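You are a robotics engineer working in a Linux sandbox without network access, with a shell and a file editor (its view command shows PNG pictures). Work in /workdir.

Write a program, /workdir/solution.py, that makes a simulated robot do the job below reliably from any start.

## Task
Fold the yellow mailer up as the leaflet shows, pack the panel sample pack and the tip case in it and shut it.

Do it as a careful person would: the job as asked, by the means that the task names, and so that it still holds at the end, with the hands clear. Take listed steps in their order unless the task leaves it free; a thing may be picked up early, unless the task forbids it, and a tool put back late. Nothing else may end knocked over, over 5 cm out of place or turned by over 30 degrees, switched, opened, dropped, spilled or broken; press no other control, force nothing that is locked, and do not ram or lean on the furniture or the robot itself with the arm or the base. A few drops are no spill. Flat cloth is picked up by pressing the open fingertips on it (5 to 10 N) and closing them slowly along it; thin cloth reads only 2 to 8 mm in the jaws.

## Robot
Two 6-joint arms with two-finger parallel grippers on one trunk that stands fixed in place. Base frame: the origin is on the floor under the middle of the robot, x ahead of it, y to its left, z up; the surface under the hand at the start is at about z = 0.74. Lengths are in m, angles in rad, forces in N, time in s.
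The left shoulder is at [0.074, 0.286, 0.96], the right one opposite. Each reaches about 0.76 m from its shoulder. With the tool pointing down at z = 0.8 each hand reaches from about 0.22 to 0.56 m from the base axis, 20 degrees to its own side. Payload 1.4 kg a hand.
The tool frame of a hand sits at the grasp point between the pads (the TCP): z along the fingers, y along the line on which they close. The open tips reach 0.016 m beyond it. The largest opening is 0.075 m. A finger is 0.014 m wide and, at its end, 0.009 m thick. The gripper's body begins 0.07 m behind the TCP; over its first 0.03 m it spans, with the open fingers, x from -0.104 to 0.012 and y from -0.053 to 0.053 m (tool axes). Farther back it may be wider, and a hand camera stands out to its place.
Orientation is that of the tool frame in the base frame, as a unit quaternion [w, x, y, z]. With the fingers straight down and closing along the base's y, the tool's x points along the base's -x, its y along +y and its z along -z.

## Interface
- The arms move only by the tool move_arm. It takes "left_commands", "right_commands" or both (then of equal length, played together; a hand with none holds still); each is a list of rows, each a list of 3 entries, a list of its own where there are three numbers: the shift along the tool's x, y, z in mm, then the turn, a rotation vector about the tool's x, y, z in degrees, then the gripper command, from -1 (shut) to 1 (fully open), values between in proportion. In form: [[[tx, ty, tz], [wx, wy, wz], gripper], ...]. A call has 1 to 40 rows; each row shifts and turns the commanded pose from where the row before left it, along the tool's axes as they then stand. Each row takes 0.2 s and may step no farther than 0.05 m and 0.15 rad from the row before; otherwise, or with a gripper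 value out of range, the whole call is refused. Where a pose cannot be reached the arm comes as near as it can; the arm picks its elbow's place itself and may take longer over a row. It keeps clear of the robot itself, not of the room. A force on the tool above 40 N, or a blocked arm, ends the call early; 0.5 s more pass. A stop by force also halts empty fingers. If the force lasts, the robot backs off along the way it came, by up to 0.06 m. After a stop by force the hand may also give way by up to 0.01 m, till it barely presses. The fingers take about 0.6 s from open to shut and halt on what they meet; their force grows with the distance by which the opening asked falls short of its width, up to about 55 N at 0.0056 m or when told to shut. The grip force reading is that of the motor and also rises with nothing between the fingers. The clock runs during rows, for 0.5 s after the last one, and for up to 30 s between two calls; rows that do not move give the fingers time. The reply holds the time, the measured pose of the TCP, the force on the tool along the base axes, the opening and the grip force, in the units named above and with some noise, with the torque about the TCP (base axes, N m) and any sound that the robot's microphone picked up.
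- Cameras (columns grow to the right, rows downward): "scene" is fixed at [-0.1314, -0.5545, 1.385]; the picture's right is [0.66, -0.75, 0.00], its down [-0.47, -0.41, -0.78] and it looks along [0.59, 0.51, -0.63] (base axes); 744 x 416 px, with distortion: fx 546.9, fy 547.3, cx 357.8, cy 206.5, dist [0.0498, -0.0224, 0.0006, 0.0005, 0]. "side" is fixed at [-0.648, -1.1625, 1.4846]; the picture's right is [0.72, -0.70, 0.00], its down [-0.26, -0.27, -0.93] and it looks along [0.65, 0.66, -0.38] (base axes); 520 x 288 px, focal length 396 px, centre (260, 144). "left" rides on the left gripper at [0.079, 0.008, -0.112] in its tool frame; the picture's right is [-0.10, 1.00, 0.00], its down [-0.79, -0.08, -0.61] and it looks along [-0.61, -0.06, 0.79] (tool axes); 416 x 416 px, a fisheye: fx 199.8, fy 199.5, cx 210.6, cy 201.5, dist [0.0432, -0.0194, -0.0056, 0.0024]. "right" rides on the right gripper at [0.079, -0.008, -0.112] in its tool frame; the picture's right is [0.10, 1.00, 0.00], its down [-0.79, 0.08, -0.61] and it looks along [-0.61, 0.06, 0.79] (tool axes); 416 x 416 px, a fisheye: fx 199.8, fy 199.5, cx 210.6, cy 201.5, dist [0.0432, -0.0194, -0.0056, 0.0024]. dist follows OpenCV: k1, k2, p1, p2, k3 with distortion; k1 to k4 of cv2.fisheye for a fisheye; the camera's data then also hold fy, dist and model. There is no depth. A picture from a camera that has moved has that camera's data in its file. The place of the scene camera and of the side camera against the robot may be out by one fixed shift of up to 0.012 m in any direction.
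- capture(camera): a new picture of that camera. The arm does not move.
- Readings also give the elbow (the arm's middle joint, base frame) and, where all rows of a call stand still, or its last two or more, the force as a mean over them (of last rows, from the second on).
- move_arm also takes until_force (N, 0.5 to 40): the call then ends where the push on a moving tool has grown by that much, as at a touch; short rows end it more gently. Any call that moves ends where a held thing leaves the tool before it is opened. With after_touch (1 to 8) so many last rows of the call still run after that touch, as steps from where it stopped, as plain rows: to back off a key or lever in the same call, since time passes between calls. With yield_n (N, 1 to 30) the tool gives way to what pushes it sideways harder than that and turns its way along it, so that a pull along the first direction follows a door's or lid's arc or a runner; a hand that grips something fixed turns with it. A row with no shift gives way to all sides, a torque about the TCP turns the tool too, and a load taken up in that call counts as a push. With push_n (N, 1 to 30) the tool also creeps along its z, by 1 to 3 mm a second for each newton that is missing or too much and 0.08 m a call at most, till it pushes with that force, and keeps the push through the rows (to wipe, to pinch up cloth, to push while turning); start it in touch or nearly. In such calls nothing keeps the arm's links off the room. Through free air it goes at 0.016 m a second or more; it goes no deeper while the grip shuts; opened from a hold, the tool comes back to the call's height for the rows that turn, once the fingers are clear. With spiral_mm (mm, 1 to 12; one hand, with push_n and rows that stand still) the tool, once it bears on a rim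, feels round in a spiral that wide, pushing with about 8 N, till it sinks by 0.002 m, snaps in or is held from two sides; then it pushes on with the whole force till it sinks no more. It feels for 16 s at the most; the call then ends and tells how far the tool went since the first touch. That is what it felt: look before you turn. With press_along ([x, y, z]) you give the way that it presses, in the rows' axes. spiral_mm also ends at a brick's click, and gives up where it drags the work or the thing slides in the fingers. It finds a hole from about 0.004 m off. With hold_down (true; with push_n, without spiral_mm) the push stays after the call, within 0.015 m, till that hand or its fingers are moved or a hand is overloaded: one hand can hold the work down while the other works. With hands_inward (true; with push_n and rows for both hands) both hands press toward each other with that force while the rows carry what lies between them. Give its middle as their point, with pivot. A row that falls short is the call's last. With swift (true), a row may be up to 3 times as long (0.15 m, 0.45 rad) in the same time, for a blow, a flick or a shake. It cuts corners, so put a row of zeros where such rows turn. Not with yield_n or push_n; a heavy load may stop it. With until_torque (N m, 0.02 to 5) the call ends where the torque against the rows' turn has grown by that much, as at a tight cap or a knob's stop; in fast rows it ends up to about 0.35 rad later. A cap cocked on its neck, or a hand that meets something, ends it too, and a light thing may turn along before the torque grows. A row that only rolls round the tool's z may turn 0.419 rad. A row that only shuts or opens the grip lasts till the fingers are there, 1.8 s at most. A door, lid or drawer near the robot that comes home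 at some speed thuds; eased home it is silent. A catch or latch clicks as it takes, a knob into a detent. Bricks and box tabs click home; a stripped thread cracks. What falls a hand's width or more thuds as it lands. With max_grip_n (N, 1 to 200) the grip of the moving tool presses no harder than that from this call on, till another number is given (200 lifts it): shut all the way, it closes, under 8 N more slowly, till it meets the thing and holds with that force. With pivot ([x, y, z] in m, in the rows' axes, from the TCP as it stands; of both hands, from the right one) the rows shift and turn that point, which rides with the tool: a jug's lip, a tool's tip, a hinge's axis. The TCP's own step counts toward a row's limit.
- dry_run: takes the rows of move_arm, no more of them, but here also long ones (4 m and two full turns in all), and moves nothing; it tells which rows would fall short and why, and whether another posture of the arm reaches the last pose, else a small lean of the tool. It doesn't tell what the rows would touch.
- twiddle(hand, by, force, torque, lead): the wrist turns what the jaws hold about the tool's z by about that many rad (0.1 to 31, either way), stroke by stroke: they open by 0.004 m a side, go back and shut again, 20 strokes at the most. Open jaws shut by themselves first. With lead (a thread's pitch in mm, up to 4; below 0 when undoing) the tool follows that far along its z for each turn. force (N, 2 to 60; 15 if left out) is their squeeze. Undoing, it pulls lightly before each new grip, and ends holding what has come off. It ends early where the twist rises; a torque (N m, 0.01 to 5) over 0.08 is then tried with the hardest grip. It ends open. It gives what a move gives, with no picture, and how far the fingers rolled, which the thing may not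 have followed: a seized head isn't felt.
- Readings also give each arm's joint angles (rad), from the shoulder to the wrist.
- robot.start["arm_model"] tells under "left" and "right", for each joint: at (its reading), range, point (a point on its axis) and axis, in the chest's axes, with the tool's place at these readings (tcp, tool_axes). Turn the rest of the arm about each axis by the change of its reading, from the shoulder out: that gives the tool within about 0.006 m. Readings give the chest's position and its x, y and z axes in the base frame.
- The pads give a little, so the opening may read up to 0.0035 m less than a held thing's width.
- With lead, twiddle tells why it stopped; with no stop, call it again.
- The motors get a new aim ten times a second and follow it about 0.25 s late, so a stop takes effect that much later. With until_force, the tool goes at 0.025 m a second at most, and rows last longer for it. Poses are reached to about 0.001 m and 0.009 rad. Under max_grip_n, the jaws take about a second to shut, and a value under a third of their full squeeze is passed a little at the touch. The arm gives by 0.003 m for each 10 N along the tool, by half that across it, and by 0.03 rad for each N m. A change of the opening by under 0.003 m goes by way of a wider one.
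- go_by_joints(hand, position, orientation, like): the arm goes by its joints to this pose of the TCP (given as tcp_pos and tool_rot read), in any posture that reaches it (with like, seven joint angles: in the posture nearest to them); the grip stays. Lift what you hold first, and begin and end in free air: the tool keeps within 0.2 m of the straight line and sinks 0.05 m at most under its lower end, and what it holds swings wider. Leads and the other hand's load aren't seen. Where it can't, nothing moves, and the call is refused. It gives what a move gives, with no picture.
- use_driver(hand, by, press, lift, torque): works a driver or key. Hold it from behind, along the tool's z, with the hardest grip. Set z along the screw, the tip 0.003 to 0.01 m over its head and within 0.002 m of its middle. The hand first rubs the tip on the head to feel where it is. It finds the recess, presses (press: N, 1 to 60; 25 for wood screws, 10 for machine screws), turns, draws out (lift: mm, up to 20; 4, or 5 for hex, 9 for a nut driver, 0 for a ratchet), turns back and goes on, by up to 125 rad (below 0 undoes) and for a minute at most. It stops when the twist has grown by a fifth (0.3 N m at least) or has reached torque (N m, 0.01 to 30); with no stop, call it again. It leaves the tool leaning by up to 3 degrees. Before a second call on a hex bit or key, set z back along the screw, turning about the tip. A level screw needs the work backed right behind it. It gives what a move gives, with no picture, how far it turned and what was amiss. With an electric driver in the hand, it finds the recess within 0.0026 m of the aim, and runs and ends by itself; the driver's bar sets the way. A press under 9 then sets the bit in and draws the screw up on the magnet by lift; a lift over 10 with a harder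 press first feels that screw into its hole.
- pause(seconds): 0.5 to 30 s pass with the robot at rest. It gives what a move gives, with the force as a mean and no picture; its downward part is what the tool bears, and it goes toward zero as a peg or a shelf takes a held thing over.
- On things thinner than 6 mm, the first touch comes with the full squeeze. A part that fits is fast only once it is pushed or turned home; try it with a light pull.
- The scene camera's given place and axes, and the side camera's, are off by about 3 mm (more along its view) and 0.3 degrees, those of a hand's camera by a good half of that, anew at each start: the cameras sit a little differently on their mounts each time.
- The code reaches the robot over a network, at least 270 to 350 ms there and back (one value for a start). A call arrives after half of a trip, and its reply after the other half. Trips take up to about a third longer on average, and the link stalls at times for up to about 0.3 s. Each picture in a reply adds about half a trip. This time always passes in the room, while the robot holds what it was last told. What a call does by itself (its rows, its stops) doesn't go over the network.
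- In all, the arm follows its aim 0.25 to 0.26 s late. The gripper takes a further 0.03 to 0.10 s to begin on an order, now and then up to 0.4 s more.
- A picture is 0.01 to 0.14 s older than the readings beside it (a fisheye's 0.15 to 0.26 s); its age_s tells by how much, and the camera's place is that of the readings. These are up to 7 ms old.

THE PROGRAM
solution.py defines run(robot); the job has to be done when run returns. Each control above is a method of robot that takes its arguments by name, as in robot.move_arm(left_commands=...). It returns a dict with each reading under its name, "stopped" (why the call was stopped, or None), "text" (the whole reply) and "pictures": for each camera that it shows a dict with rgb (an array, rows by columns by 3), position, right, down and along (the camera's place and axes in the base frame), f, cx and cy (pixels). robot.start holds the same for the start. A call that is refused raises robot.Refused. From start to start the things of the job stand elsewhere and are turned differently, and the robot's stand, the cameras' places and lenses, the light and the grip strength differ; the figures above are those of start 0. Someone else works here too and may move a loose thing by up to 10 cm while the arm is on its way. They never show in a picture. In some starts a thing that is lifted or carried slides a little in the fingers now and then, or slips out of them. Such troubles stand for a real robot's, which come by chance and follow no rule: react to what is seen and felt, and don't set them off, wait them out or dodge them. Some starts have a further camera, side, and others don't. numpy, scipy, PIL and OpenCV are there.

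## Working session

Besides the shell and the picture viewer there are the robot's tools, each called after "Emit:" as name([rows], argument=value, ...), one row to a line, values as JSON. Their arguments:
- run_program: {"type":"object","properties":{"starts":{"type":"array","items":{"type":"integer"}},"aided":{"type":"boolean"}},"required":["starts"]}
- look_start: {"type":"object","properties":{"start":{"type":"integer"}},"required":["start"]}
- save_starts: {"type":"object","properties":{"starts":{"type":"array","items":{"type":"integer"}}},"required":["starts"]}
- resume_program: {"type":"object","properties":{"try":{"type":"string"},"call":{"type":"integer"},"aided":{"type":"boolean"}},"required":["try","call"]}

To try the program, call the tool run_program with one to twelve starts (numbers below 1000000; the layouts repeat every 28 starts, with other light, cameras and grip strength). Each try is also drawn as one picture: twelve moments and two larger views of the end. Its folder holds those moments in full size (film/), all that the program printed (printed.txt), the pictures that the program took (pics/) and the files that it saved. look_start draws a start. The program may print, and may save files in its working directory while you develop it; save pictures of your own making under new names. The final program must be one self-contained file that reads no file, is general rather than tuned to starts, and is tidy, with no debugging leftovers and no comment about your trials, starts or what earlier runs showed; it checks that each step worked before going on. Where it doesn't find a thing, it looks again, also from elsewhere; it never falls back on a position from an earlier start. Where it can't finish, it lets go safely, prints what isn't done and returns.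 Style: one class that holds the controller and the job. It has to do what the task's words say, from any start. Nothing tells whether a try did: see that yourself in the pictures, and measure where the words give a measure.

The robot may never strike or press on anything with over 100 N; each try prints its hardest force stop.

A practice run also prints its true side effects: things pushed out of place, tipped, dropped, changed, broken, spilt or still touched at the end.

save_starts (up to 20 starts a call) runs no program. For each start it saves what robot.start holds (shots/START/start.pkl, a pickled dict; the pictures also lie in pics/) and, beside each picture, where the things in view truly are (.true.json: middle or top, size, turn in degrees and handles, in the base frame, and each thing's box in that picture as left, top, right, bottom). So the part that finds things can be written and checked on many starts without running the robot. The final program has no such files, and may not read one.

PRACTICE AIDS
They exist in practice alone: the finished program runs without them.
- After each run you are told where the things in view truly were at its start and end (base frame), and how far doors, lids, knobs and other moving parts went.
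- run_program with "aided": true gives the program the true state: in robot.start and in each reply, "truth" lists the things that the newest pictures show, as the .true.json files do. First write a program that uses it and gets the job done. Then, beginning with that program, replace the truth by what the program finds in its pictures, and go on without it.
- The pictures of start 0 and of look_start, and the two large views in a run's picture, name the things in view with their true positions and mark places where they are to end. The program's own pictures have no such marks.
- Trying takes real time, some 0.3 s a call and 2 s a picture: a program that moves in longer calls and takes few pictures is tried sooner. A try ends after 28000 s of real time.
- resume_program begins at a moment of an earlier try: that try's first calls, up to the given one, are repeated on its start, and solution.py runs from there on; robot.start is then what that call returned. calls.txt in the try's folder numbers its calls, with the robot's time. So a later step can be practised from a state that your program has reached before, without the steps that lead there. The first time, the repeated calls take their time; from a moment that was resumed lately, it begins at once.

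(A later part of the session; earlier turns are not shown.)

Emit:
run_program(starts=[3,4,5,0,2,8,13,16,18,19,20,25], aided=true)

```text
start 3: the program ran to its end; ended at 337 s after 150 calls; force stops 1, the hardest at 40 N; side effects: none; picture: runs/092_start3/film.png
truly, at the start (base frame, m): yellow mailer middle [0.36, -0.335, 0.742], turned -141.0 degrees; panel sample pack middle [0.449, -0.022, 0.749], turned 42.0 degrees; yellow mailer inside top [0.363, -0.339, 0.744], turned -141.0 degrees; tip case middle [0.634, -0.064, 0.748], turned 105.0 degrees; yellow mailer front wall middle [0.308, -0.271, 0.742], turned to 0.0 degrees (shut 90.0, open 0.0); yellow mailer right outer wall middle [0.269, -0.41, 0.742], turned to 0.4 degrees (shut 90.0, open 0.0); yellow mailer right front ear middle [0.224, -0.34, 0.742], turned to 0.4 degrees (shut 90.0, open 0.0); yellow mailer back wall middle [0.413, -0.401, 0.742], turned to 0.0 degrees (shut 90.0, open 0.0); yellow mailer right wall top middle [0.243, -0.43, 0.742], turned to 0.0 degrees (shut 90.0, open 0.0); yellow mailer right back ear middle [0.327, -0.468, 0.742], turned to 0.4 degrees (shut 90.0, open 0.0); yellow mailer right inner wall middle [0.218, -0.45, 0.741], turned to 0.0 degrees (shut 90.0, open 0.0); yellow mailer left outer wall middle [0.452, -0.261, 0.743], turned to -0.1 degrees (shut 90.0, open 0.0); yellow mailer left front ear middle [0.393, -0.203, 0.743], turned to -0.0 degrees (shut 90.0, open 0.0); yellow mailer left back ear middle [0.497, -0.331, 0.743], turned to 0.0 degrees (shut 90.0, open 0.0); yellow mailer lid middle [0.464, -0.464, 0.743], turned to 0.1 degrees (shut 90.0, open 0.0); yellow mailer left wall top middle [0.478, -0.241, 0.744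], turned to -0.0 degrees (shut 90.0, open 0.0)
truly, at the end (base frame, m): yellow mailer middle [0.286, -0.262, 0.742], turned -140.0 degrees; panel sample pack middle [0.449, -0.022, 0.749], turned 42.0 degrees; yellow mailer inside top [0.288, -0.265, 0.744], turned -140.0 degrees; tip case middle [0.634, -0.064, 0.748], turned 105.0 degrees; yellow mailer right front ear middle [0.156, -0.277, 0.763], turned to -0.1 degrees (shut 90.0, open 0.0); yellow mailer right outer wall middle [0.195, -0.338, 0.742], turned to 0.7 degrees (shut 90.0, open 0.0); yellow mailer right back ear middle [0.255, -0.395, 0.742], turned to 0.6 degrees (shut 90.0, open 0.0); yellow mailer front wall middle [0.239, -0.207, 0.765], turned to 50.4 degrees (shut 90.0, open 0.0); yellow mailer right wall top middle [0.17, -0.359, 0.742], turned to -0.0 degrees (shut 90.0, open 0.0); yellow mailer back wall middle [0.339, -0.326, 0.742], turned to -0.0 degrees (shut 90.0, open 0.0); yellow mailer right inner wall middle [0.145, -0.38, 0.742], turned to 0.0 degrees (shut 90.0, open 0.0); yellow mailer right lid wing middle [0.316, -0.453, 0.742], turned to 0.3 degrees (shut 90.0, open 0.0); brake nut middle [0.152, -0.477, 0.747], turned -135.0 degrees; yellow mailer lid middle [0.392, -0.389, 0.742], turned to 0.2 degrees (shut 90.0, open 0.0); driver card middle [0.226, -0.53, 0.76], turned -130.0 degrees; yellow mailer left front ear middle [0.323, -0.137, 0.765], turned to 0.0 degrees (shut 90.0, open 0.0)
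truly, parts that move: yellow mailer front wall turns from 90 (shut) to 0 (open) degrees: 0 at the start, 0 to 0 on the way, 0 at the end; yellow mailer right outer wall turns from 90 (shut) to 0 (open) degrees: 0.4 at the start, 0.4 to 0.6 on the way, 0.6 at the end; yellow mailer right front ear turns from 90 (shut) to 0 (open) degrees: 0.4 at the start, 0.4 to 0.5 on the way, 0.5 at the end; yellow mailer back wall turns from 90 (shut) to 0 (open) degrees: 0 at the start, 0 to 0.9 on the way, 0.8 at the end; yellow mailer right wall top turns from 90 (shut) to 0 (open) degrees: 0 at the start, 0 to 0 on the way, 0 at the end; yellow mailer right back ear turns from 90 (shut) to 0 (open) degrees: 0.4 at the start, 0.4 to 0.5 on the way, 0.5 at the end; yellow mailer right inner wall turns from 90 (shut) to 0 (open) degrees: 0 at the start, 0 to 0 on the way, 0 at the end; yellow mailer left outer wall turns from 90 (shut) to 0 (open) degrees: -0.1 at the start, -0.1 to -0.1 on the way, -0.1 at the end
While raising the front wall: stopped in row 1 (right hand): the force on the tool passed 
While freeing the blank: the right arm fell short.
Not done: freeing the blank, folding the back wall, folding the front wall, folding the le
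 fm:1 rfw:4 fb:1

start 4: the program ran to its end; ended at 418 s after 183 calls; force stops 0; side effects: sb box does not stay where it was left; picture: runs/092_start4/film.png
truly, at the start (base frame, m): yellow mailer middle [0.41, -0.002, 0.744], turned -107.0 degrees; panel sample pack middle [0.35, 0.218, 0.749], turned 174.0 degrees; yellow mailer inside top [0.414, -0.003, 0.746], turned -107.0 degrees; tip case middle [0.49, 0.281, 0.748], turned -126.0 degrees; yellow mailer left front ear middle [0.362, 0.125, 0.746], turned to -0.0 degrees (shut 90.0, open 0.0); yellow mailer left inner wall middle [0.463, 0.173, 0.747], turned to -0.0 degrees (shut 90.0, open 0.0); yellow mailer right front ear middle [0.3, -0.083, 0.742], turned to 0.9 degrees (shut 90.0, open 0.0); yellow mailer left wall top middle [0.453, 0.142, 0.747], turned to -0.0 degrees (shut 90.0, open 0.0); yellow mailer left outer wall middle [0.444, 0.111, 0.747], turned to -0.5 degrees (shut 90.0, open 0.0); yellow mailer front wall middle [0.33, 0.022, 0.744], turned to -0.0 degrees (shut 90.0, open 0.0); yellow mailer right outer wall middle [0.376, -0.115, 0.742], turned to 1.0 degrees (shut 90.0, open 0.0); yellow mailer right wall top middle [0.366, -0.147, 0.742], turned to 0.2 degrees (shut 90.0, open 0.0); yellow mailer right inner wall middle [0.357, -0.178, 0.742], turned to 0.1 degrees (shut 90.0, open 0.0); yellow mailer right back ear middle [0.457, -0.13, 0.742], turned to 0.6 degrees (shut 90.0, open 0.0); yellow mailer left back ear middle [0.52, 0.078, 0.747], turned to -0.0 degrees (shut 90.0, open 0.0); yellow mailer back wall middle [0.49, -0.026, 0.744], turned to -0.4 degrees (shut 90.0, open 0.0)
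truly, at the end (base frame, m): yellow mailer middle [0.451, 0.112, 0.743], turned -107.0 degrees; panel sample pack middle [0.33, 0.222, 0.749], turned 156.0 degrees; yellow mailer inside top [0.455, 0.11, 0.745], turned -107.0 degrees; tip case middle [0.529, 0.362, 0.748], turned -137.0 degrees; feed gear middle [0.28, -0.38, 0.744], turned -90.0 degrees; brake disc middle [0.295, -0.315, 0.744], turned -90.0 degrees; feed gear middle [0.28, -0.44, 0.744], turned -90.0 degrees; pressure washer middle [0.375, -0.36, 0.744], turned -90.0 degrees; feed roller middle [0.28, -0.5, 0.745], turned -90.0 degrees; yellow mailer left front ear middle [0.413, 0.237, 0.765], turned to -0.0 degrees (shut 90.0, open 0.0); brake nut middle [0.395, -0.28, 0.747], turned -90.0 degrees; yellow mailer front wall middle [0.38, 0.133, 0.764], turned to 46.2 degrees (shut 90.0, open 0.0); feed roller middle [0.28, -0.56, 0.745], turned -90.0 degrees; wire spool middle [0.475, -0.35, 0.757], turned -90.0 degrees; driver card middle [0.485, -0.265, 0.76], turned -85.0 degrees; yellow mailer left wall top middle [0.496, 0.256, 0.746], turned to 0.1 degrees (shut 90.0, open 0.0)
truly, parts that move: yellow mailer left front ear turns from 90 (shut) to 0 (open) degrees: -0 at the start, -0 to -0 on the way, -0 at the end; yellow mailer left inner wall turns from 90 (shut) to 0 (open) degrees: -0 at the start, -0 to -0 on the way, -0 at the end; yellow mailer right front ear turns from 90 (shut) to 0 (open) degrees: 0.9 at the start, 0.9 to 1.3 on the way, 1.3 at the end; yellow mailer left wall top turns from 90 (shut) to 0 (open) degrees: -0 at the start, -0 to -0 on the way, -0 at the end; yellow mailer left outer wall turns from 90 (shut) to 0 (open) degrees: -0.5 at the start, -0.5 to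 -0 on the way, -0 at the end; yellow mailer front wall turns from 90 (shut) to 0 (open) degrees: -0 at the start, -0 to 19.2 on the way, 19.2 at the end; yellow mailer right outer wall turns from 90 (shut) to 0 (open) degrees: 1 at the start, 1 to 1.4 on the way, 1.4 at the end; yellow mailer right wall top turns from 90 (shut) to 0 (open) degrees: 0.2 at the start, 0.2 to 0.2 on the way, 0.2 at the end
While freeing the blank: the mailer has moved.
Not done: freeing the blank, folding the back wall, folding the front wall, folding the le
 fm:1 rfw:5 fb:1

start 5: the program ran to its end; ended at 1222 s after 553 calls; force stops 0; side effects: none; picture: runs/092_start5/film.png
truly, at the start (base frame, m): yellow mailer middle [0.462, -0.11, 0.741], turned -165.0 degrees; panel sample pack middle [0.52, 0.07, 0.749], turned 154.0 degrees; yellow mailer inside top [0.463, -0.114, 0.743], turned -165.0 degrees; tip case middle [0.578, 0.113, 0.748], turned 145.0 degrees; yellow mailer right outer wall middle [0.348, -0.141, 0.741], turned to -0.0 degrees (shut 90.0, open 0.0); yellow mailer right wall top middle [0.317, -0.15, 0.741], turned to 0.0 degrees (shut 90.0, open 0.0); yellow mailer right back ear middle [0.379, -0.218, 0.741], turned to 0.0 degrees (shut 90.0, open 0.0); yellow mailer right inner wall middle [0.286, -0.159, 0.741], turned to 0.0 degrees (shut 90.0, open 0.0); yellow mailer right front ear middle [0.335, -0.06, 0.741], turned to -0.0 degrees (shut 90.0, open 0.0); yellow mailer back wall middle [0.484, -0.191, 0.741], turned to -0.0 degrees (shut 90.0, open 0.0); yellow mailer right lid wing middle [0.411, -0.296, 0.741], turned to 0.0 degrees (shut 90.0, open 0.0); yellow mailer front wall middle [0.44, -0.03, 0.741], turned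 to 0.0 degrees (shut 90.0, open 0.0); yellow mailer lid middle [0.506, -0.269, 0.741], turned to -0.0 degrees (shut 90.0, open 0.0); yellow mailer left back ear middle [0.589, -0.16, 0.741], turned to 0.0 degrees (shut 90.0, open 0.0); yellow mailer left outer wall middle [0.576, -0.078, 0.741], turned to -0.0 degrees (shut 90.0, open 0.0); yellow mailer left front ear middle [0.545, -0.002, 0.741], turned to -0.0 degrees (shut 90.0, open 0.0)
truly, at the end (base frame, m): yellow mailer middle [0.394, -0.108, 0.741], turned -76.0 degrees; panel sample pack middle [0.384, -0.115, 0.752], turned 103.0 degrees; yellow mailer inside top [0.398, -0.107, 0.743], turned -76.0 degrees; tip case middle [0.431, -0.105, 0.751], turned -74.0 degrees; driver card middle [0.226, -0.46, 0.76], turned -130.0 degrees; brake nut middle [0.152, -0.407, 0.747], turned -135.0 degrees; yellow mailer right wall top middle [0.415, -0.191, 0.801], turned to 87.8 degrees (shut 90.0, open 0.0); wire spool middle [0.159, -0.513, 0.757], turned -135.0 degrees; yellow mailer right front ear middle [0.384, -0.199, 0.772], turned to 89.4 degrees (shut 90.0, open 0.0); brake disc middle [0.057, -0.361, 0.744], turned -135.0 degrees; pressure washer middle [0.081, -0.449, 0.744], turned -135.0 degrees; yellow mailer right outer wall middle [0.416, -0.194, 0.771], turned to 89.5 degrees (shut 90.0, open 0.0); yellow mailer right lid wing middle [0.417, -0.182, 0.777], turned to 89.0 degrees (shut 90.0, open 0.0); yellow mailer right inner wall middle [0.414, -0.187, 0.772], turned to 91.5 degrees (shut 90.0, open 0.0); yellow mailer front wall middle [0.339, -0.122, 0.771], turned to 85.0 degrees (shut 90.0, open 0.0); yellow mailer tuck flap middle [0.346, -0.12, 0.77], turned to 84.9 degrees (shut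 90.0, open 0.0)
truly, parts that move: yellow mailer right outer wall turns from 90 (shut) to 0 (open) degrees: -0 at the start, -0 to 0.2 on the way, 0.2 at the end; yellow mailer right wall top turns from 90 (shut) to 0 (open) degrees: 0 at the start, 0 to 0 on the way, -0 at the end; yellow mailer right back ear turns from 90 (shut) to 0 (open) degrees: 0 at the start, 0 to 0 on the way, 0 at the end; yellow mailer right inner wall turns from 90 (shut) to 0 (open) degrees: 0 at the start, 0 to 0 on the way, -0 at the end; yellow mailer right front ear turns from 90 (shut) to 0 (open) degrees: -0 at the start, -0 to -0 on the way, 0 at the end; yellow mailer back wall turns from 90 (shut) to 0 (open) degrees: -0 at the start, -0 to -0 on the way, -0 at the end; yellow mailer right lid wing turns from 90 (shut) to 0 (open) degrees: 0 at the start, 0 to 0 on the way, 0 at the end; yellow mailer front wall turns from 90 (shut) to 0 (open) degrees: 0 at the start, 0 to 0 on the way, 0 at the end
The mailer is folded, packed and shut.
 fm:1 rfw:3 fb:0 fbw:1 ffw:1 flbe:1 flfe:1 frbe:1 frfe:1 rrw:1 rlw:1 ptc:2 psp:1 frw:1 ftf:1 flw:1 sl:1

start 0: the program ran to its end; ended at 1299 s after 594 calls; force stops 2, the hardest at 40 N; side effects: none; picture: runs/092_start0/film.png
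truly, at the start (base frame, m): yellow mailer middle [0.332, -0.103, 0.741], turned 138.0 degrees; panel sample pack middle [0.489, 0.055, 0.749], turned 30.0 degrees; yellow mailer inside top [0.329, -0.106, 0.743], turned 138.0 degrees; tip case middle [0.597, -0.129, 0.748], turned 121.0 degrees; yellow mailer left back ear middle [0.358, -0.236, 0.741], turned to 0.0 degrees (shut 90.0, open 0.0); yellow mailer back wall middle [0.276, -0.165, 0.741], turned to -0.0 degrees (shut 90.0, open 0.0); yellow mailer left lid wing middle [0.294, -0.292, 0.741], turned to 0.0 degrees (shut 90.0, open 0.0); yellow mailer right front ear middle [0.307, 0.031, 0.741], turned to -0.0 degrees (shut 90.0, open 0.0); yellow mailer left outer wall middle [0.42, -0.182, 0.741], turned to -0.0 degrees (shut 90.0, open 0.0); yellow mailer right wall top middle [0.22, -0.002, 0.741], turned to -0.0 degrees (shut 90.0, open 0.0); yellow mailer right inner wall middle [0.196, 0.02, 0.741], turned to -0.0 degrees (shut 90.0, open 0.0); yellow mailer lid middle [0.221, -0.226, 0.741], turned to -0.0 degrees (shut 90.0, open 0.0); yellow mailer right outer wall middle [0.245, -0.024, 0.741], turned to -0.0 degrees (shut 90.0, open 0.0); yellow mailer left wall top middle [0.444, -0.204, 0.741], turned to 0.0 degrees (shut 90.0, open 0.0); yellow mailer left inner wall middle [0.468, -0.225, 0.741], turned to 0.0 degrees (shut 90.0, open 0.0); yellow mailer left front ear middle [0.468, -0.115, 0.741], turned to -0.0 degrees (shut 90.0, open 0.0)
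truly, at the end (base frame, m): yellow mailer middle [0.411, -0.166, 0.741], turned -84.0 degrees; panel sample pack middle [0.399, -0.173, 0.752], turned -83.0 degrees; yellow mailer inside top [0.415, -0.165, 0.743], turned -84.0 degrees; tip case middle [0.447, -0.165, 0.751], turned 95.0 degrees; driver card middle [0.191, -0.424, 0.76], turned -130.0 degrees; yellow mailer right wall top middle [0.42, -0.25, 0.801], turned to 90.1 degrees (shut 90.0, open 0.0); yellow mailer right front ear middle [0.387, -0.254, 0.772], turned to 89.4 degrees (shut 90.0, open 0.0); brake nut middle [0.117, -0.371, 0.747], turned -135.0 degrees; yellow mailer right outer wall middle [0.42, -0.254, 0.771], turned to 89.5 degrees (shut 90.0, open 0.0); wire spool middle [0.124, -0.477, 0.757], turned -135.0 degrees; yellow mailer right inner wall middle [0.419, -0.247, 0.772], turned to 89.2 degrees (shut 90.0, open 0.0); yellow mailer right lid wing middle [0.423, -0.238, 0.777], turned to 98.6 degrees (shut 90.0, open 0.0); yellow mailer front wall middle [0.355, -0.171, 0.771], turned to 84.9 degrees (shut 90.0, open 0.0); yellow mailer tuck flap middle [0.362, -0.171, 0.77], turned to 83.7 degrees (shut 90.0, open 0.0); yellow mailer lid middle [0.415, -0.165, 0.798], turned to 95.3 degrees (shut 90.0, open 0.0); pressure washer middle [0.046, -0.414, 0.744], turned -135.0 degrees
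truly, parts that move: yellow mailer left back ear turns from 90 (shut) to 0 (open) degrees: 0 at the start, 0 to 0 on the way, 0 at the end; yellow mailer back wall turns from 90 (shut) to 0 (open) degrees: -0 at the start, -0 to -0 on the way, -0 at the end; yellow mailer left lid wing turns from 90 (shut) to 0 (open) degrees: 0 at the start, 0 to 0 on the way, 0 at the end; yellow mailer right front ear turns from 90 (shut) to 0 (open) degrees: -0 at the start, -0 to -0 on the way, 0 at the end; yellow mailer left outer wall turns from 90 (shut) to 0 (open) degrees: -0 at the start, -0 to -0 on the way, 0 at the end; yellow mailer right wall top turns from 90 (shut) to 0 (open) degrees: -0 at the start, -0 to -0 on the way, -0 at the end; yellow mailer right inner wall turns from 90 (shut) to 0 (open) degrees: -0 at the start, -0 to -0 on the way, -0 at the end; yellow mailer lid turns from 90 (shut) to 0 (open) degrees: -0 at the start, -0 to -0 on the way, -0 at the end
The mailer is folded, packed and shut.
 fm:1 rfw:4 fb:0 fbw:1 ffw:1 flbe:1 flfe:1 frbe:1 frfe:1 rrw:1 rlw:1 ptc:1 psp:1 frw:1 ftf:1 flw:1 sl:1

start 2: the program ran to its end; ended at 1579 s after 720 calls; force stops 1, the hardest at 40 N; side effects: none; picture: runs/092_start2/film.png
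truly, at the start (base frame, m): yellow mailer middle [0.264, -0.273, 0.741], turned -97.0 degrees; panel sample pack middle [0.328, -0.032, 0.749], turned 83.0 degrees; yellow mailer inside top [0.268, -0.274, 0.743], turned -97.0 degrees; tip case middle [0.451, -0.114, 0.748], turned 148.0 degrees; yellow mailer left inner wall middle [0.285, -0.091, 0.741], turned to 0.0 degrees (shut 90.0, open 0.0); yellow mailer left wall top middle [0.281, -0.123, 0.741], turned to 0.0 degrees (shut 90.0, open 0.0); yellow mailer left outer wall middle [0.278, -0.156, 0.741], turned to 0.0 degrees (shut 90.0, open 0.0); yellow mailer left front ear middle [0.195, -0.156, 0.741], turned to -0.0 degrees (shut 90.0, open 0.0); yellow mailer left back ear middle [0.358, -0.175, 0.741], turned to 0.0 degrees (shut 90.0, open 0.0); yellow mailer back wall middle [0.347, -0.283, 0.741], turned to -0.0 degrees (shut 90.0, open 0.0); yellow mailer front wall middle [0.181, -0.264, 0.741], turned to 0.0 degrees (shut 90.0, open 0.0); yellow mailer right outer wall middle [0.251, -0.391, 0.741], turned to -0.0 degrees (shut 90.0, open 0.0); yellow mailer left lid wing middle [0.44, -0.194, 0.741], turned to 0.0 degrees (shut 90.0, open 0.0); yellow mailer right back ear middle [0.333, -0.391, 0.741], turned to 0.0 degrees (shut 90.0, open 0.0); yellow mailer right front ear middle [0.17, -0.372, 0.741], turned to -0.0 degrees (shut 90.0, open 0.0); yellow mailer right wall top middle [0.247, -0.423, 0.741], turned to 0.0 degrees (shut 90.0, open 0.0)
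truly, at the end (base frame, m): yellow mailer middle [0.39, -0.155, 0.741], turned -81.0 degrees; panel sample pack middle [0.378, -0.16, 0.752], turned -81.0 degrees; yellow mailer inside top [0.394, -0.155, 0.743], turned -81.0 degrees; tip case middle [0.428, -0.15, 0.751], turned -81.0 degrees; yellow mailer right wall top middle [0.403, -0.24, 0.8], turned to 90.7 degrees (shut 90.0, open 0.0); yellow mailer right front ear middle [0.371, -0.244, 0.772], turned to 89.4 degrees (shut 90.0, open 0.0); yellow mailer right outer wall middle [0.404, -0.243, 0.771], turned to 89.5 degrees (shut 90.0, open 0.0); yellow mailer right lid wing middle [0.407, -0.231, 0.777], turned to 89.0 degrees (shut 90.0, open 0.0); yellow mailer right inner wall middle [0.403, -0.236, 0.771], turned to 88.6 degrees (shut 90.0, open 0.0); yellow mailer front wall middle [0.334, -0.164, 0.771], turned to 85.1 degrees (shut 90.0, open 0.0); yellow mailer tuck flap middle [0.341, -0.163, 0.77], turned to 83.4 degrees (shut 90.0, open 0.0); yellow mailer lid middle [0.395, -0.155, 0.798], turned to 95.5 degrees (shut 90.0, open 0.0); driver card middle [0.156, -0.53, 0.76], turned -130.0 degrees; brake nut middle [0.081, -0.477, 0.747], turned -135.0 degrees; yellow mailer left wall top middle [0.377, -0.071, 0.801], turned to 89.7 degrees (shut 90.0, open 0.0); yellow mailer back wall middle [0.445, -0.147, 0.771], turned to 87.0 degrees (shut 90.0, open 0.0)
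truly, parts that move: yellow mailer left inner wall turns from 90 (shut) to 0 (open) degrees: 0 at the start, 0 to 0 on the way, 0 at the end; yellow mailer left wall top turns from 90 (shut) to 0 (open) degrees: 0 at the start, 0 to 0 on the way, 0 at the end; yellow mailer left outer wall turns from 90 (shut) to 0 (open) degrees: 0 at the start, 0 to 0 on the way, 0 at the end; yellow mailer left front ear turns from 90 (shut) to 0 (open) degrees: -0 at the start, -0 to -0 on the way, -0 at the end; yellow mailer left back ear turns from 90 (shut) to 0 (open) degrees: 0 at the start, 0 to 0 on the way, 0 at the end; yellow mailer back wall turns from 90 (shut) to 0 (open) degrees: -0 at the start, -0 to -0 on the way, -0 at the end; yellow mailer front wall turns from 90 (shut) to 0 (open) degrees: 0 at the start, 0 to 0 on the way, 0 at the end; yellow mailer right outer wall turns from 90 (shut) to 0 (open) degrees: -0 at the start, -0 to -0 on the way, -0 at the end
While raising the front wall: stopped in row 1 (right hand): the force on the tool passed 
While folding the back wall: the tip case has moved.
While folding the back wall: the sample pack has moved.
While folding the back wall: the right arm fell short.
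While folding the tuck flap: the left arm fell short.
The mailer is folded, packed and shut.
 fm:1 rfw:7 fb:0 fbw:4 ffw:1 flbe:1 flfe:1 frbe:1 frfe:1 rrw:1 rlw:1 ptc:1 psp:1 frw:1 ftf:2 flw:1 sl:1

start 8: the program ran to its end; ended at 1169 s after 527 calls; force stops 2, the hardest at 40 N; side effects: none; picture: runs/092_start8/film.png
truly, at the start (base frame, m): yellow mailer middle [0.339, -0.149, 0.741], turned -176.0 degrees; panel sample pack middle [0.571, -0.202, 0.749], turned 76.0 degrees; yellow mailer inside top [0.339, -0.153, 0.743], turned -176.0 degrees; tip case middle [0.466, 0.027, 0.748], turned 135.0 degrees; yellow mailer front wall middle [0.333, -0.066, 0.741], turned to 0.0 degrees (shut 90.0, open 0.0); yellow mailer right front ear middle [0.224, -0.075, 0.741], turned to -0.0 degrees (shut 90.0, open 0.0); yellow mailer back wall middle [0.345, -0.232, 0.741], turned to -0.0 degrees (shut 90.0, open 0.0); yellow mailer right back ear middle [0.237, -0.239, 0.741], turned to 0.0 degrees (shut 90.0, open 0.0); yellow mailer lid middle [0.351, -0.314, 0.741], turned to -0.0 degrees (shut 90.0, open 0.0); yellow mailer right lid wing middle [0.253, -0.321, 0.741], turned to 0.0 degrees (shut 90.0, open 0.0); yellow mailer right outer wall middle [0.221, -0.157, 0.741], turned to -0.0 degrees (shut 90.0, open 0.0); yellow mailer left back ear middle [0.453, -0.222, 0.741], turned to 0.0 degrees (shut 90.0, open 0.0); yellow mailer left lid wing middle [0.45, -0.307, 0.741], turned to 0.0 degrees (shut 90.0, open 0.0); yellow mailer left front ear middle [0.441, -0.059, 0.741], turned to -0.0 degrees (shut 90.0, open 0.0); yellow mailer right wall top middle [0.188, -0.16, 0.741], turned to 0.0 degrees (shut 90.0, open 0.0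); yellow mailer tuck flap middle [0.357, -0.392, 0.741], turned to -0.0 degrees (shut 90.0, open 0.0)
truly, at the end (base frame, m): yellow mailer middle [0.406, -0.195, 0.741], turned -75.0 degrees; panel sample pack middle [0.18, -0.509, 0.749], turned 69.0 degrees; yellow mailer inside top [0.41, -0.194, 0.743], turned -75.0 degrees; tip case middle [0.434, -0.189, 0.751], turned -74.0 degrees; yellow mailer tuck flap middle [0.476, -0.177, 0.93], turned to 0.3 degrees (shut 90.0, open 0.0); yellow mailer right wall top middle [0.429, -0.278, 0.8], turned to 91.7 degrees (shut 90.0, open 0.0); yellow mailer right lid wing middle [0.494, -0.274, 0.853], turned to 0.2 degrees (shut 90.0, open 0.0); yellow mailer front wall middle [0.352, -0.21, 0.771], turned to 85.5 degrees (shut 90.0, open 0.0); yellow mailer lid middle [0.468, -0.179, 0.853], turned to -1.1 degrees (shut 90.0, open 0.0); yellow mailer right outer wall middle [0.43, -0.281, 0.771], turned to 89.5 degrees (shut 90.0, open 0.0); yellow mailer right inner wall middle [0.428, -0.274, 0.771], turned to 87.6 degrees (shut 90.0, open 0.0); driver card middle [0.12, -0.495, 0.76], turned -130.0 degrees; yellow mailer right back ear middle [0.46, -0.269, 0.771], turned to 89.4 degrees (shut 90.0, open 0.0); yellow mailer left wall top middle [0.384, -0.113, 0.8], turned to 90.6 degrees (shut 90.0, open 0.0); yellow mailer left front ear middle [0.353, -0.122, 0.771], turned to 89.4 degrees (shut 90.0, open 0.0); brake nut middle [0.046, -0.442, 0.747], turned -135.0 degrees
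truly, parts that move: yellow mailer front wall turns from 90 (shut) to 0 (open) degrees: 0 at the start, 0 to 0 on the way, 0 at the end; yellow mailer right front ear turns from 90 (shut) to 0 (open) degrees: -0 at the start, -0 to -0 on the way, 0 at the end; yellow mailer back wall turns from 90 (shut) to 0 (open) degrees: -0 at the start, -0 to -0 on the way, -0 at the end; yellow mailer right back ear turns from 90 (shut) to 0 (open) degrees: 0 at the start, 0 to 0 on the way, 0 at the end; yellow mailer lid turns from 90 (shut) to 0 (open) degrees: -0 at the start, -0 to -0 on the way, -0 at the end; yellow mailer right lid wing turns from 90 (shut) to 0 (open) degrees: 0 at the start, 0 to 0 on the way, 0 at the end; yellow mailer right outer wall turns from 90 (shut) to 0 (open) degrees: -0 at the start, -0 to -0 on the way, 0 at the end; yellow mailer left back ear turns from 90 (shut) to 0 (open) degrees: 0 at the start, 0 to 0 on the way, 0 at the end
While folding the back wall: the right hand missed the front.
While packing the sample pack: the sample pack has moved.
While packing the sample pack: the sample pack is not in the right hand.
While packing the sample pack: no place to push at is in reach.
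While packing the sample pack: no place to push at is in reach.
Not done: packing the sample pack, folding the right wing, folding the tuck flap, folding 
 fm:1 rfw:4 fb:0 fbw:2 ffw:1 flbe:1 flfe:1 frbe:1 frfe:1 rrw:1 rlw:1 ptc:1 psp:5

start 13: the program ran to its end; ended at 1272 s after 580 calls; force stops 0; side effects: none; picture: runs/092_start13/film.png
truly, at the start (base frame, m): yellow mailer middle [0.309, -0.202, 0.741], turned -170.0 degrees; panel sample pack middle [0.581, -0.087, 0.749], turned -70.0 degrees; yellow mailer inside top [0.31, -0.206, 0.743], turned -170.0 degrees; tip case middle [0.615, 0.028, 0.748], turned 167.0 degrees; yellow mailer back wall middle [0.324, -0.284, 0.741], turned to -0.0 degrees (shut 90.0, open 0.0); yellow mailer left back ear middle [0.431, -0.264, 0.741], turned to 0.0 degrees (shut 90.0, open 0.0); yellow mailer lid middle [0.339, -0.365, 0.741], turned to -0.0 degrees (shut 90.0, open 0.0); yellow mailer left lid wing middle [0.436, -0.348, 0.741], turned to 0.0 degrees (shut 90.0, open 0.0); yellow mailer left outer wall middle [0.425, -0.181, 0.741], turned to -0.0 degrees (shut 90.0, open 0.0); yellow mailer front wall middle [0.294, -0.12, 0.741], turned to 0.0 degrees (shut 90.0, open 0.0); yellow mailer left wall top middle [0.458, -0.175, 0.741], turned to 0.0 degrees (shut 90.0, open 0.0); yellow mailer tuck flap middle [0.353, -0.442, 0.741], turned to -0.0 degrees (shut 90.0, open 0.0); yellow mailer right back ear middle [0.217, -0.302, 0.741], turned to 0.0 degrees (shut 90.0, open 0.0); yellow mailer right lid wing middle [0.242, -0.383, 0.741], turned to 0.0 degrees (shut 90.0, open 0.0); yellow mailer left inner wall middle [0.489, -0.169, 0.741], turned to 0.0 degrees (shut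 90.0, open 0.0); yellow mailer left front ear middle [0.402, -0.102, 0.741], turned to -0.0 degrees (shut 90.0, open 0.0)
truly, at the end (base frame, m): yellow mailer middle [0.392, -0.139, 0.741], turned -83.0 degrees; panel sample pack middle [0.382, -0.146, 0.752], turned -82.0 degrees; yellow mailer inside top [0.396, -0.139, 0.743], turned -83.0 degrees; tip case middle [0.429, -0.138, 0.751], turned 95.0 degrees; driver card middle [0.226, -0.46, 0.76], turned -130.0 degrees; brake nut middle [0.152, -0.407, 0.747], turned -135.0 degrees; yellow mailer right wall top middle [0.401, -0.224, 0.801], turned to 90.3 degrees (shut 90.0, open 0.0); yellow mailer right front ear middle [0.369, -0.228, 0.772], turned to 89.4 degrees (shut 90.0, open 0.0); wire spool middle [0.159, -0.513, 0.757], turned -135.0 degrees; yellow mailer right outer wall middle [0.402, -0.227, 0.771], turned to 89.5 degrees (shut 90.0, open 0.0); yellow mailer right lid wing middle [0.403, -0.212, 0.777], turned to 98.9 degrees (shut 90.0, open 0.0); yellow mailer right inner wall middle [0.401, -0.22, 0.771], turned to 89.0 degrees (shut 90.0, open 0.0); brake disc middle [0.057, -0.361, 0.744], turned -135.0 degrees; pressure washer middle [0.081, -0.449, 0.744], turned -135.0 degrees; yellow mailer front wall middle [0.335, -0.146, 0.771], turned to 84.8 degrees (shut 90.0, open 0.0); yellow mailer tuck flap middle [0.342, -0.145, 0.77], turned to 85.2 degrees (shut 90.0, open 0.0)
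truly, parts that move: yellow mailer back wall turns from 90 (shut) to 0 (open) degrees: -0 at the start, -0 to -0 on the way, -0 at the end; yellow mailer left back ear turns from 90 (shut) to 0 (open) degrees: 0 at the start, 0 to 0 on the way, 0 at the end; yellow mailer lid turns from 90 (shut) to 0 (open) degrees: -0 at the start, -0 to -0 on the way, -0 at the end; yellow mailer left lid wing turns from 90 (shut) to 0 (open) degrees: 0 at the start, 0 to 0 on the way, 0 at the end; yellow mailer left outer wall turns from 90 (shut) to 0 (open) degrees: -0 at the start, -0 to 0.1 on the way, 0.1 at the end; yellow mailer front wall turns from 90 (shut) to 0 (open) degrees: 0 at the start, 0 to 0 on the way, 0 at the end; yellow mailer left wall top turns from 90 (shut) to 0 (open) degrees: 0 at the start, 0 to 0 on the way, -0 at the end; yellow mailer tuck flap turns from 90 (shut) to 0 (open) degrees: -0 at the start, -0 to -0 on the way, -0 at the end
The mailer is folded, packed and shut.
 fm:1 rfw:3 fb:0 fbw:1 ffw:1 flbe:1 flfe:1 frbe:1 frfe:1 rrw:1 rlw:1 ptc:1 psp:1 frw:1 ftf:1 flw:1 sl:1

start 16: the program ran to its end; ended at 1290 s after 603 calls; force stops 1, the hardest at 40 N; side effects: none; picture: runs/092_start16/film.png
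truly, at the start (base frame, m): yellow mailer middle [0.308, -0.127, 0.741], turned -136.0 degrees; panel sample pack middle [0.489, 0.072, 0.749], turned -80.0 degrees; yellow mailer inside top [0.311, -0.13, 0.743], turned -136.0 degrees; tip case middle [0.524, -0.039, 0.748], turned -121.0 degrees; yellow mailer left front ear middle [0.33, 0.007, 0.741], turned to -0.0 degrees (shut 90.0, open 0.0); yellow mailer front wall middle [0.251, -0.067, 0.741], turned to 0.0 degrees (shut 90.0, open 0.0); yellow mailer right back ear middle [0.287, -0.262, 0.741], turned to 0.0 degrees (shut 90.0, open 0.0); yellow mailer back wall middle [0.366, -0.187, 0.741], turned to -0.0 degrees (shut 90.0, open 0.0); yellow mailer right lid wing middle [0.352, -0.315, 0.741], turned to 0.0 degrees (shut 90.0, open 0.0); yellow mailer right outer wall middle [0.223, -0.209, 0.741], turned to -0.0 degrees (shut 90.0, open 0.0); yellow mailer left outer wall middle [0.393, -0.045, 0.741], turned to -0.0 degrees (shut 90.0, open 0.0); yellow mailer lid middle [0.423, -0.247, 0.741], turned to -0.0 degrees (shut 90.0, open 0.0); yellow mailer right wall top middle [0.199, -0.231, 0.741], turned to 0.0 degrees (shut 90.0, open 0.0); yellow mailer left wall top middle [0.417, -0.023, 0.741], turned to 0.0 degrees (shut 90.0, open 0.0); yellow mailer left inner wall middle [0.44, 0.0, 0.741], turned to 0.0 degrees (shut 90.0, open 0.0); yellow mailer right inner wall middle [0.176, -0.254, 0.741], turned to 0.0 degrees (shut 90.0, open 0.0)
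truly, at the end (base frame, m): yellow mailer middle [0.396, -0.168, 0.741], turned -86.0 degrees; panel sample pack middle [0.385, -0.17, 0.752], turned -86.0 degrees; yellow mailer inside top [0.4, -0.168, 0.743], turned -86.0 degrees; tip case middle [0.431, -0.172, 0.751], turned 94.0 degrees; yellow mailer right wall top middle [0.402, -0.253, 0.801], turned to 86.8 degrees (shut 90.0, open 0.0); driver card middle [0.156, -0.46, 0.76], turned -130.0 degrees; yellow mailer right outer wall middle [0.402, -0.257, 0.771], turned to 89.5 degrees (shut 90.0, open 0.0); yellow mailer right inner wall middle [0.401, -0.249, 0.772], turned to 92.5 degrees (shut 90.0, open 0.0); yellow mailer right lid wing middle [0.408, -0.244, 0.777], turned to 91.7 degrees (shut 90.0, open 0.0); yellow mailer front wall middle [0.34, -0.172, 0.771], turned to 84.9 degrees (shut 90.0, open 0.0); brake nut middle [0.081, -0.407, 0.747], turned -135.0 degrees; yellow mailer tuck flap middle [0.348, -0.171, 0.771], turned to 82.1 degrees (shut 90.0, open 0.0); yellow mailer lid middle [0.402, -0.168, 0.798], turned to 96.6 degrees (shut 90.0, open 0.0); yellow mailer right back ear middle [0.434, -0.251, 0.771], turned to 89.4 degrees (shut 90.0, open 0.0); wire spool middle [0.088, -0.513, 0.757], turned -135.0 degrees; leaflet middle [0.488, -0.499, 0.873], turned -129.0 degrees
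truly, parts that move: yellow mailer left front ear turns from 90 (shut) to 0 (open) degrees: -0 at the start, -0 to -0 on the way, 0 at the end; yellow mailer front wall turns from 90 (shut) to 0 (open) degrees: 0 at the start, 0 to 0 on the way, 0 at the end; yellow mailer right back ear turns from 90 (shut) to 0 (open) degrees: 0 at the start, 0 to 0 on the way, 0 at the end; yellow mailer back wall turns from 90 (shut) to 0 (open) degrees: -0 at the start, -0 to -0 on the way, -0 at the end; yellow mailer right lid wing turns from 90 (shut) to 0 (open) degrees: 0 at the start, 0 to 0 on the way, 0 at the end; yellow mailer right outer wall turns from 90 (shut) to 0 (open) degrees: -0 at the start, -0 to -0 on the way, 0 at the end; yellow mailer left outer wall turns from 90 (shut) to 0 (open) degrees: -0 at the start, -0 to -0 on the way, 0 at the end; yellow mailer lid turns from 90 (shut) to 0 (open) degrees: -0 at the start, -0 to -0 on the way, -0 at the end
The mailer is folded, packed and shut.
 fm:1 rfw:3 fb:0 fbw:1 ffw:1 flbe:1 flfe:1 frbe:1 frfe:1 rrw:1 rlw:1 ptc:1 psp:1 frw:1 ftf:1 flw:1 sl:1

start 18: the program ran to its end; ended at 1666 s after 754 calls; force stops 1, the hardest at 41 N; side effects: none; picture: runs/092_start18/film.png
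truly, at the start (base frame, m): yellow mailer middle [0.314, -0.193, 0.741], turned -93.0 degrees; panel sample pack middle [0.445, 0.128, 0.749], turned -23.0 degrees; yellow mailer inside top [0.318, -0.193, 0.743], turned -93.0 degrees; tip case middle [0.557, -0.006, 0.748], turned -94.0 degrees; yellow mailer left inner wall middle [0.324, -0.01, 0.741], turned to 0.0 degrees (shut 90.0, open 0.0); yellow mailer left wall top middle [0.322, -0.042, 0.741], turned to 0.0 degrees (shut 90.0, open 0.0); yellow mailer back wall middle [0.398, -0.197, 0.741], turned to -0.0 degrees (shut 90.0, open 0.0); yellow mailer right outer wall middle [0.308, -0.311, 0.741], turned to -0.0 degrees (shut 90.0, open 0.0); yellow mailer left front ear middle [0.238, -0.08, 0.741], turned to -0.0 degrees (shut 90.0, open 0.0); yellow mailer left outer wall middle [0.321, -0.075, 0.741], turned to -0.0 degrees (shut 90.0, open 0.0); yellow mailer front wall middle [0.231, -0.188, 0.741], turned to 0.0 degrees (shut 90.0, open 0.0); yellow mailer right back ear middle [0.391, -0.306, 0.741], turned to 0.0 degrees (shut 90.0, open 0.0); yellow mailer right wall top middle [0.306, -0.344, 0.741], turned to 0.0 degrees (shut 90.0, open 0.0); yellow mailer right front ear middle [0.227, -0.297, 0.741], turned to -0.0 degrees (shut 90.0, open 0.0); yellow mailer right inner wall middle [0.305, -0.376, 0.741], turned to 0.0 degrees (shut 90.0, open 0.0); yellow mailer lid middle [0.48, -0.202, 0.741], turned to -0.0 degrees (shut 90.0, open 0.0)
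truly, at the end (base frame, m): yellow mailer middle [0.416, -0.199, 0.741], turned -75.0 degrees; panel sample pack middle [0.417, -0.201, 0.752], turned -73.0 degrees; yellow mailer inside top [0.42, -0.198, 0.743], turned -75.0 degrees; tip case middle [0.452, -0.192, 0.751], turned 106.0 degrees; yellow mailer tuck flap middle [0.374, -0.21, 0.841], turned to 79.2 degrees (shut 90.0, open 0.0); yellow mailer right lid wing middle [0.44, -0.272, 0.813], turned to 90.7 degrees (shut 90.0, open 0.0); yellow mailer right wall top middle [0.438, -0.282, 0.801], turned to 84.7 degrees (shut 90.0, open 0.0); yellow mailer lid middle [0.433, -0.195, 0.83], turned to 61.8 degrees (shut 90.0, open 0.0); yellow mailer right front ear middle [0.405, -0.29, 0.772], turned to 89.4 degrees (shut 90.0, open 0.0); driver card middle [0.156, -0.46, 0.76], turned -130.0 degrees; yellow mailer front wall middle [0.361, -0.214, 0.771], turned to 83.5 degrees (shut 90.0, open 0.0); brake nut middle [0.081, -0.407, 0.747], turned -135.0 degrees; yellow mailer right inner wall middle [0.437, -0.278, 0.772], turned to 94.6 degrees (shut 90.0, open 0.0); yellow mailer right outer wall middle [0.439, -0.285, 0.771], turned to 89.5 degrees (shut 90.0, open 0.0); yellow mailer left lid wing middle [0.402, -0.127, 0.813], turned to 98.9 degrees (shut 90.0, open 0.0); wire spool middle [0.088, -0.513, 0.757], turned -135.0 degrees
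truly, parts that move: yellow mailer left inner wall turns from 90 (shut) to 0 (open) degrees: 0 at the start, 0 to 0 on the way, 0 at the end; yellow mailer left wall top turns from 90 (shut) to 0 (open) degrees: 0 at the start, 0 to 0 on the way, 0 at the end; yellow mailer back wall turns from 90 (shut) to 0 (open) degrees: -0 at the start, -0 to -0 on the way, -0 at the end; yellow mailer right outer wall turns from 90 (shut) to 0 (open) degrees: -0 at the start, -0 to -0 on the way, -0 at the end; yellow mailer left front ear turns from 90 (shut) to 0 (open) degrees: -0 at the start, -0 to -0 on the way, -0 at the end; yellow mailer left outer wall turns from 90 (shut) to 0 (open) degrees: -0 at the start, -0 to -0 on the way, -0 at the end; yellow mailer front wall turns from 90 (shut) to 0 (open) degrees: 0 at the start, 0 to 0 on the way, 0 at the end; yellow mailer right back ear turns from 90 (shut) to 0 (open) degrees: 0 at the start, 0 to 0 on the way, 0 at the end
While folding the back wall: stopped in row 24 (right hand): the held thing left the tool.
While rolling the right wall: stopped in row 1 (left hand): the force on the tool passed i
While rolling the right wall: the tip case is not where it was.
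Not done: shutting the lid
 fm:1 rfw:5 fb:0 fbw:2 ffw:1 flbe:1 flfe:1 frbe:1 frfe:1 rrw:3 rlw:1 ptc:2 psp:1 frw:1 ftf:1 flw:1 sl:5

start 19: the program ran to its end; ended at 1207 s after 541 calls; force stops 0; side effects: none; picture: runs/092_start19/film.png
truly, at the start (base frame, m): yellow mailer middle [0.417, -0.006, 0.741], turned -122.0 degrees; panel sample pack middle [0.506, 0.271, 0.749], turned -19.0 degrees; yellow mailer inside top [0.421, -0.008, 0.743], turned -122.0 degrees; tip case middle [0.562, 0.352, 0.748], turned 23.0 degrees; yellow mailer right front ear middle [0.29, -0.054, 0.741], turned to -0.0 degrees (shut 90.0, open 0.0); yellow mailer right outer wall middle [0.354, -0.106, 0.741], turned to -0.0 degrees (shut 90.0, open 0.0); yellow mailer right wall top middle [0.337, -0.134, 0.741], turned to 0.0 degrees (shut 90.0, open 0.0); yellow mailer front wall middle [0.347, 0.038, 0.741], turned to 0.0 degrees (shut 90.0, open 0.0); yellow mailer right inner wall middle [0.319, -0.161, 0.741], turned to 0.0 degrees (shut 90.0, open 0.0); yellow mailer left front ear middle [0.406, 0.13, 0.741], turned to -0.0 degrees (shut 90.0, open 0.0); yellow mailer right back ear middle [0.429, -0.142, 0.741], turned to 0.0 degrees (shut 90.0, open 0.0); yellow mailer back wall middle [0.488, -0.051, 0.741], turned to -0.0 degrees (shut 90.0, open 0.0); yellow mailer left wall top middle [0.498, 0.121, 0.741], turned to 0.0 degrees (shut 90.0, open 0.0); yellow mailer left inner wall middle [0.515, 0.149, 0.741], turned to 0.0 degrees (shut 90.0, open 0.0); yellow mailer left outer wall middle [0.48, 0.094, 0.741], turned to -0.0 degrees (shut 90.0, open 0.0); brake nut middle [0.395, -0.28, 0.747], turned -90.0 degrees
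truly, at the end (base frame, m): yellow mailer middle [0.412, -0.023, 0.741], turned -90.0 degrees; panel sample pack middle [0.402, -0.027, 0.752], turned -90.0 degrees; yellow mailer inside top [0.416, -0.023, 0.743], turned -90.0 degrees; tip case middle [0.451, -0.027, 0.751], turned -90.0 degrees; feed gear middle [0.28, -0.38, 0.744], turned -90.0 degrees; brake disc middle [0.295, -0.315, 0.744], turned -90.0 degrees; feed gear middle [0.28, -0.44, 0.744], turned -90.0 degrees; pressure washer middle [0.375, -0.36, 0.744], turned -90.0 degrees; feed roller middle [0.28, -0.5, 0.745], turned -90.0 degrees; brake nut middle [0.395, -0.28, 0.747], turned -90.0 degrees; feed roller middle [0.28, -0.56, 0.745], turned -90.0 degrees; wire spool middle [0.475, -0.35, 0.757], turned -90.0 degrees; yellow mailer right wall top middle [0.413, -0.108, 0.801], turned to 86.8 degrees (shut 90.0, open 0.0); yellow mailer right front ear middle [0.38, -0.108, 0.772], turned to 89.4 degrees (shut 90.0, open 0.0); driver card middle [0.485, -0.265, 0.76], turned -85.0 degrees; yellow mailer left wall top middle [0.412, 0.062, 0.801], turned to 89.2 degrees (shut 90.0, open 0.0)
truly, parts that move: yellow mailer right front ear turns from 90 (shut) to 0 (open) degrees: -0 at the start, -0 to -0 on the way, 0 at the end; yellow mailer right outer wall turns from 90 (shut) to 0 (open) degrees: -0 at the start, -0 to -0 on the way, 0 at the end; yellow mailer right wall top turns from 90 (shut) to 0 (open) degrees: 0 at the start, 0 to 0 on the way, -0 at the end; yellow mailer front wall turns from 90 (shut) to 0 (open) degrees: 0 at the start, 0 to 0.2 on the way, 0.2 at the end; yellow mailer right inner wall turns from 90 (shut) to 0 (open) degrees: 0 at the start, 0 to 0 on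 the way, -0 at the end; yellow mailer left front ear turns from 90 (shut) to 0 (open) degrees: -0 at the start, -0 to -0 on the way, -0 at the end; yellow mailer right back ear turns from 90 (shut) to 0 (open) degrees: 0 at the start, 0 to 0 on the way, 0 at the end; yellow mailer back wall turns from 90 (shut) to 0 (open) degrees: -0 at the start, -0 to -0 on the way, -0 at the end
The mailer is folded, packed and shut.
 fm:1 rfw:3 fb:0 fbw:1 ffw:1 flbe:1 flfe:1 frbe:1 frfe:1 rrw:1 rlw:1 ptc:1 psp:1 frw:1 ftf:1 flw:1 sl:1

start 20: the program ran to its end; ended at 1421 s after 625 calls; force stops 0; side effects: none; picture: runs/092_start20/film.png
truly, at the start (base frame, m): yellow mailer middle [0.241, -0.28, 0.741], turned -163.0 degrees; panel sample pack middle [0.465, -0.054, 0.749], turned 54.0 degrees; yellow mailer inside top [0.242, -0.284, 0.743], turned -163.0 degrees; tip case middle [0.554, -0.124, 0.748], turned -175.0 degrees; yellow mailer back wall middle [0.265, -0.36, 0.741], turned to -0.0 degrees (shut 90.0, open 0.0); yellow mailer left back ear middle [0.369, -0.327, 0.741], turned to 0.0 degrees (shut 90.0, open 0.0); yellow mailer left outer wall middle [0.354, -0.245, 0.741], turned to -0.0 degrees (shut 90.0, open 0.0); yellow mailer left lid wing middle [0.384, -0.41, 0.741], turned to 0.0 degrees (shut 90.0, open 0.0); yellow mailer lid middle [0.289, -0.438, 0.741], turned to -0.0 degrees (shut 90.0, open 0.0); yellow mailer left wall top middle [0.385, -0.236, 0.741], turned to 0.0 degrees (shut 90.0, open 0.0); yellow mailer left inner wall middle [0.416, -0.226, 0.741], turned to 0.0 degrees (shut 90.0, open 0.0); yellow mailer front wall middle [0.216, -0.2, 0.741], turned to 0.0 degrees (shut 90.0, open 0.0); yellow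 mailer right back ear middle [0.161, -0.39, 0.741], turned to 0.0 degrees (shut 90.0, open 0.0); yellow mailer left front ear middle [0.321, -0.17, 0.741], turned to -0.0 degrees (shut 90.0, open 0.0); yellow mailer right lid wing middle [0.195, -0.467, 0.741], turned to 0.0 degrees (shut 90.0, open 0.0); yellow mailer right outer wall middle [0.128, -0.315, 0.741], turned to -0.0 degrees (shut 90.0, open 0.0)
truly, at the end (base frame, m): yellow mailer middle [0.349, -0.131, 0.741], turned -43.0 degrees; panel sample pack middle [0.663, -0.341, 0.749], turned -23.0 degrees; yellow mailer inside top [0.352, -0.128, 0.743], turned -43.0 degrees; tip case middle [0.367, -0.111, 0.751], turned 139.0 degrees; yellow mailer left lid wing middle [0.319, -0.018, 0.853], turned to 0.6 degrees (shut 90.0, open 0.0); yellow mailer tuck flap middle [0.396, -0.08, 0.93], turned to 0.1 degrees (shut 90.0, open 0.0); yellow mailer front wall middle [0.311, -0.172, 0.771], turned to 85.5 degrees (shut 90.0, open 0.0); yellow mailer right wall top middle [0.411, -0.189, 0.8], turned to 91.0 degrees (shut 90.0, open 0.0); yellow mailer right front ear middle [0.389, -0.213, 0.771], turned to 89.4 degrees (shut 90.0, open 0.0); yellow mailer right lid wing middle [0.464, -0.152, 0.853], turned to 0.1 degrees (shut 90.0, open 0.0); yellow mailer lid middle [0.392, -0.085, 0.853], turned to -1.3 degrees (shut 90.0, open 0.0); driver card middle [0.156, -0.53, 0.76], turned -130.0 degrees; yellow mailer right inner wall middle [0.409, -0.186, 0.771], turned to 88.3 degrees (shut 90.0, open 0.0); yellow mailer right outer wall middle [0.414, -0.191, 0.771], turned to 89.5 degrees (shut 90.0, open 0.0); brake nut middle [0.081, -0.477, 0.747], turned -135.0 degrees; yellow mailer left wall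 top middle [0.287, -0.073, 0.8], turned to 92.1 degrees (shut 90.0, open 0.0)
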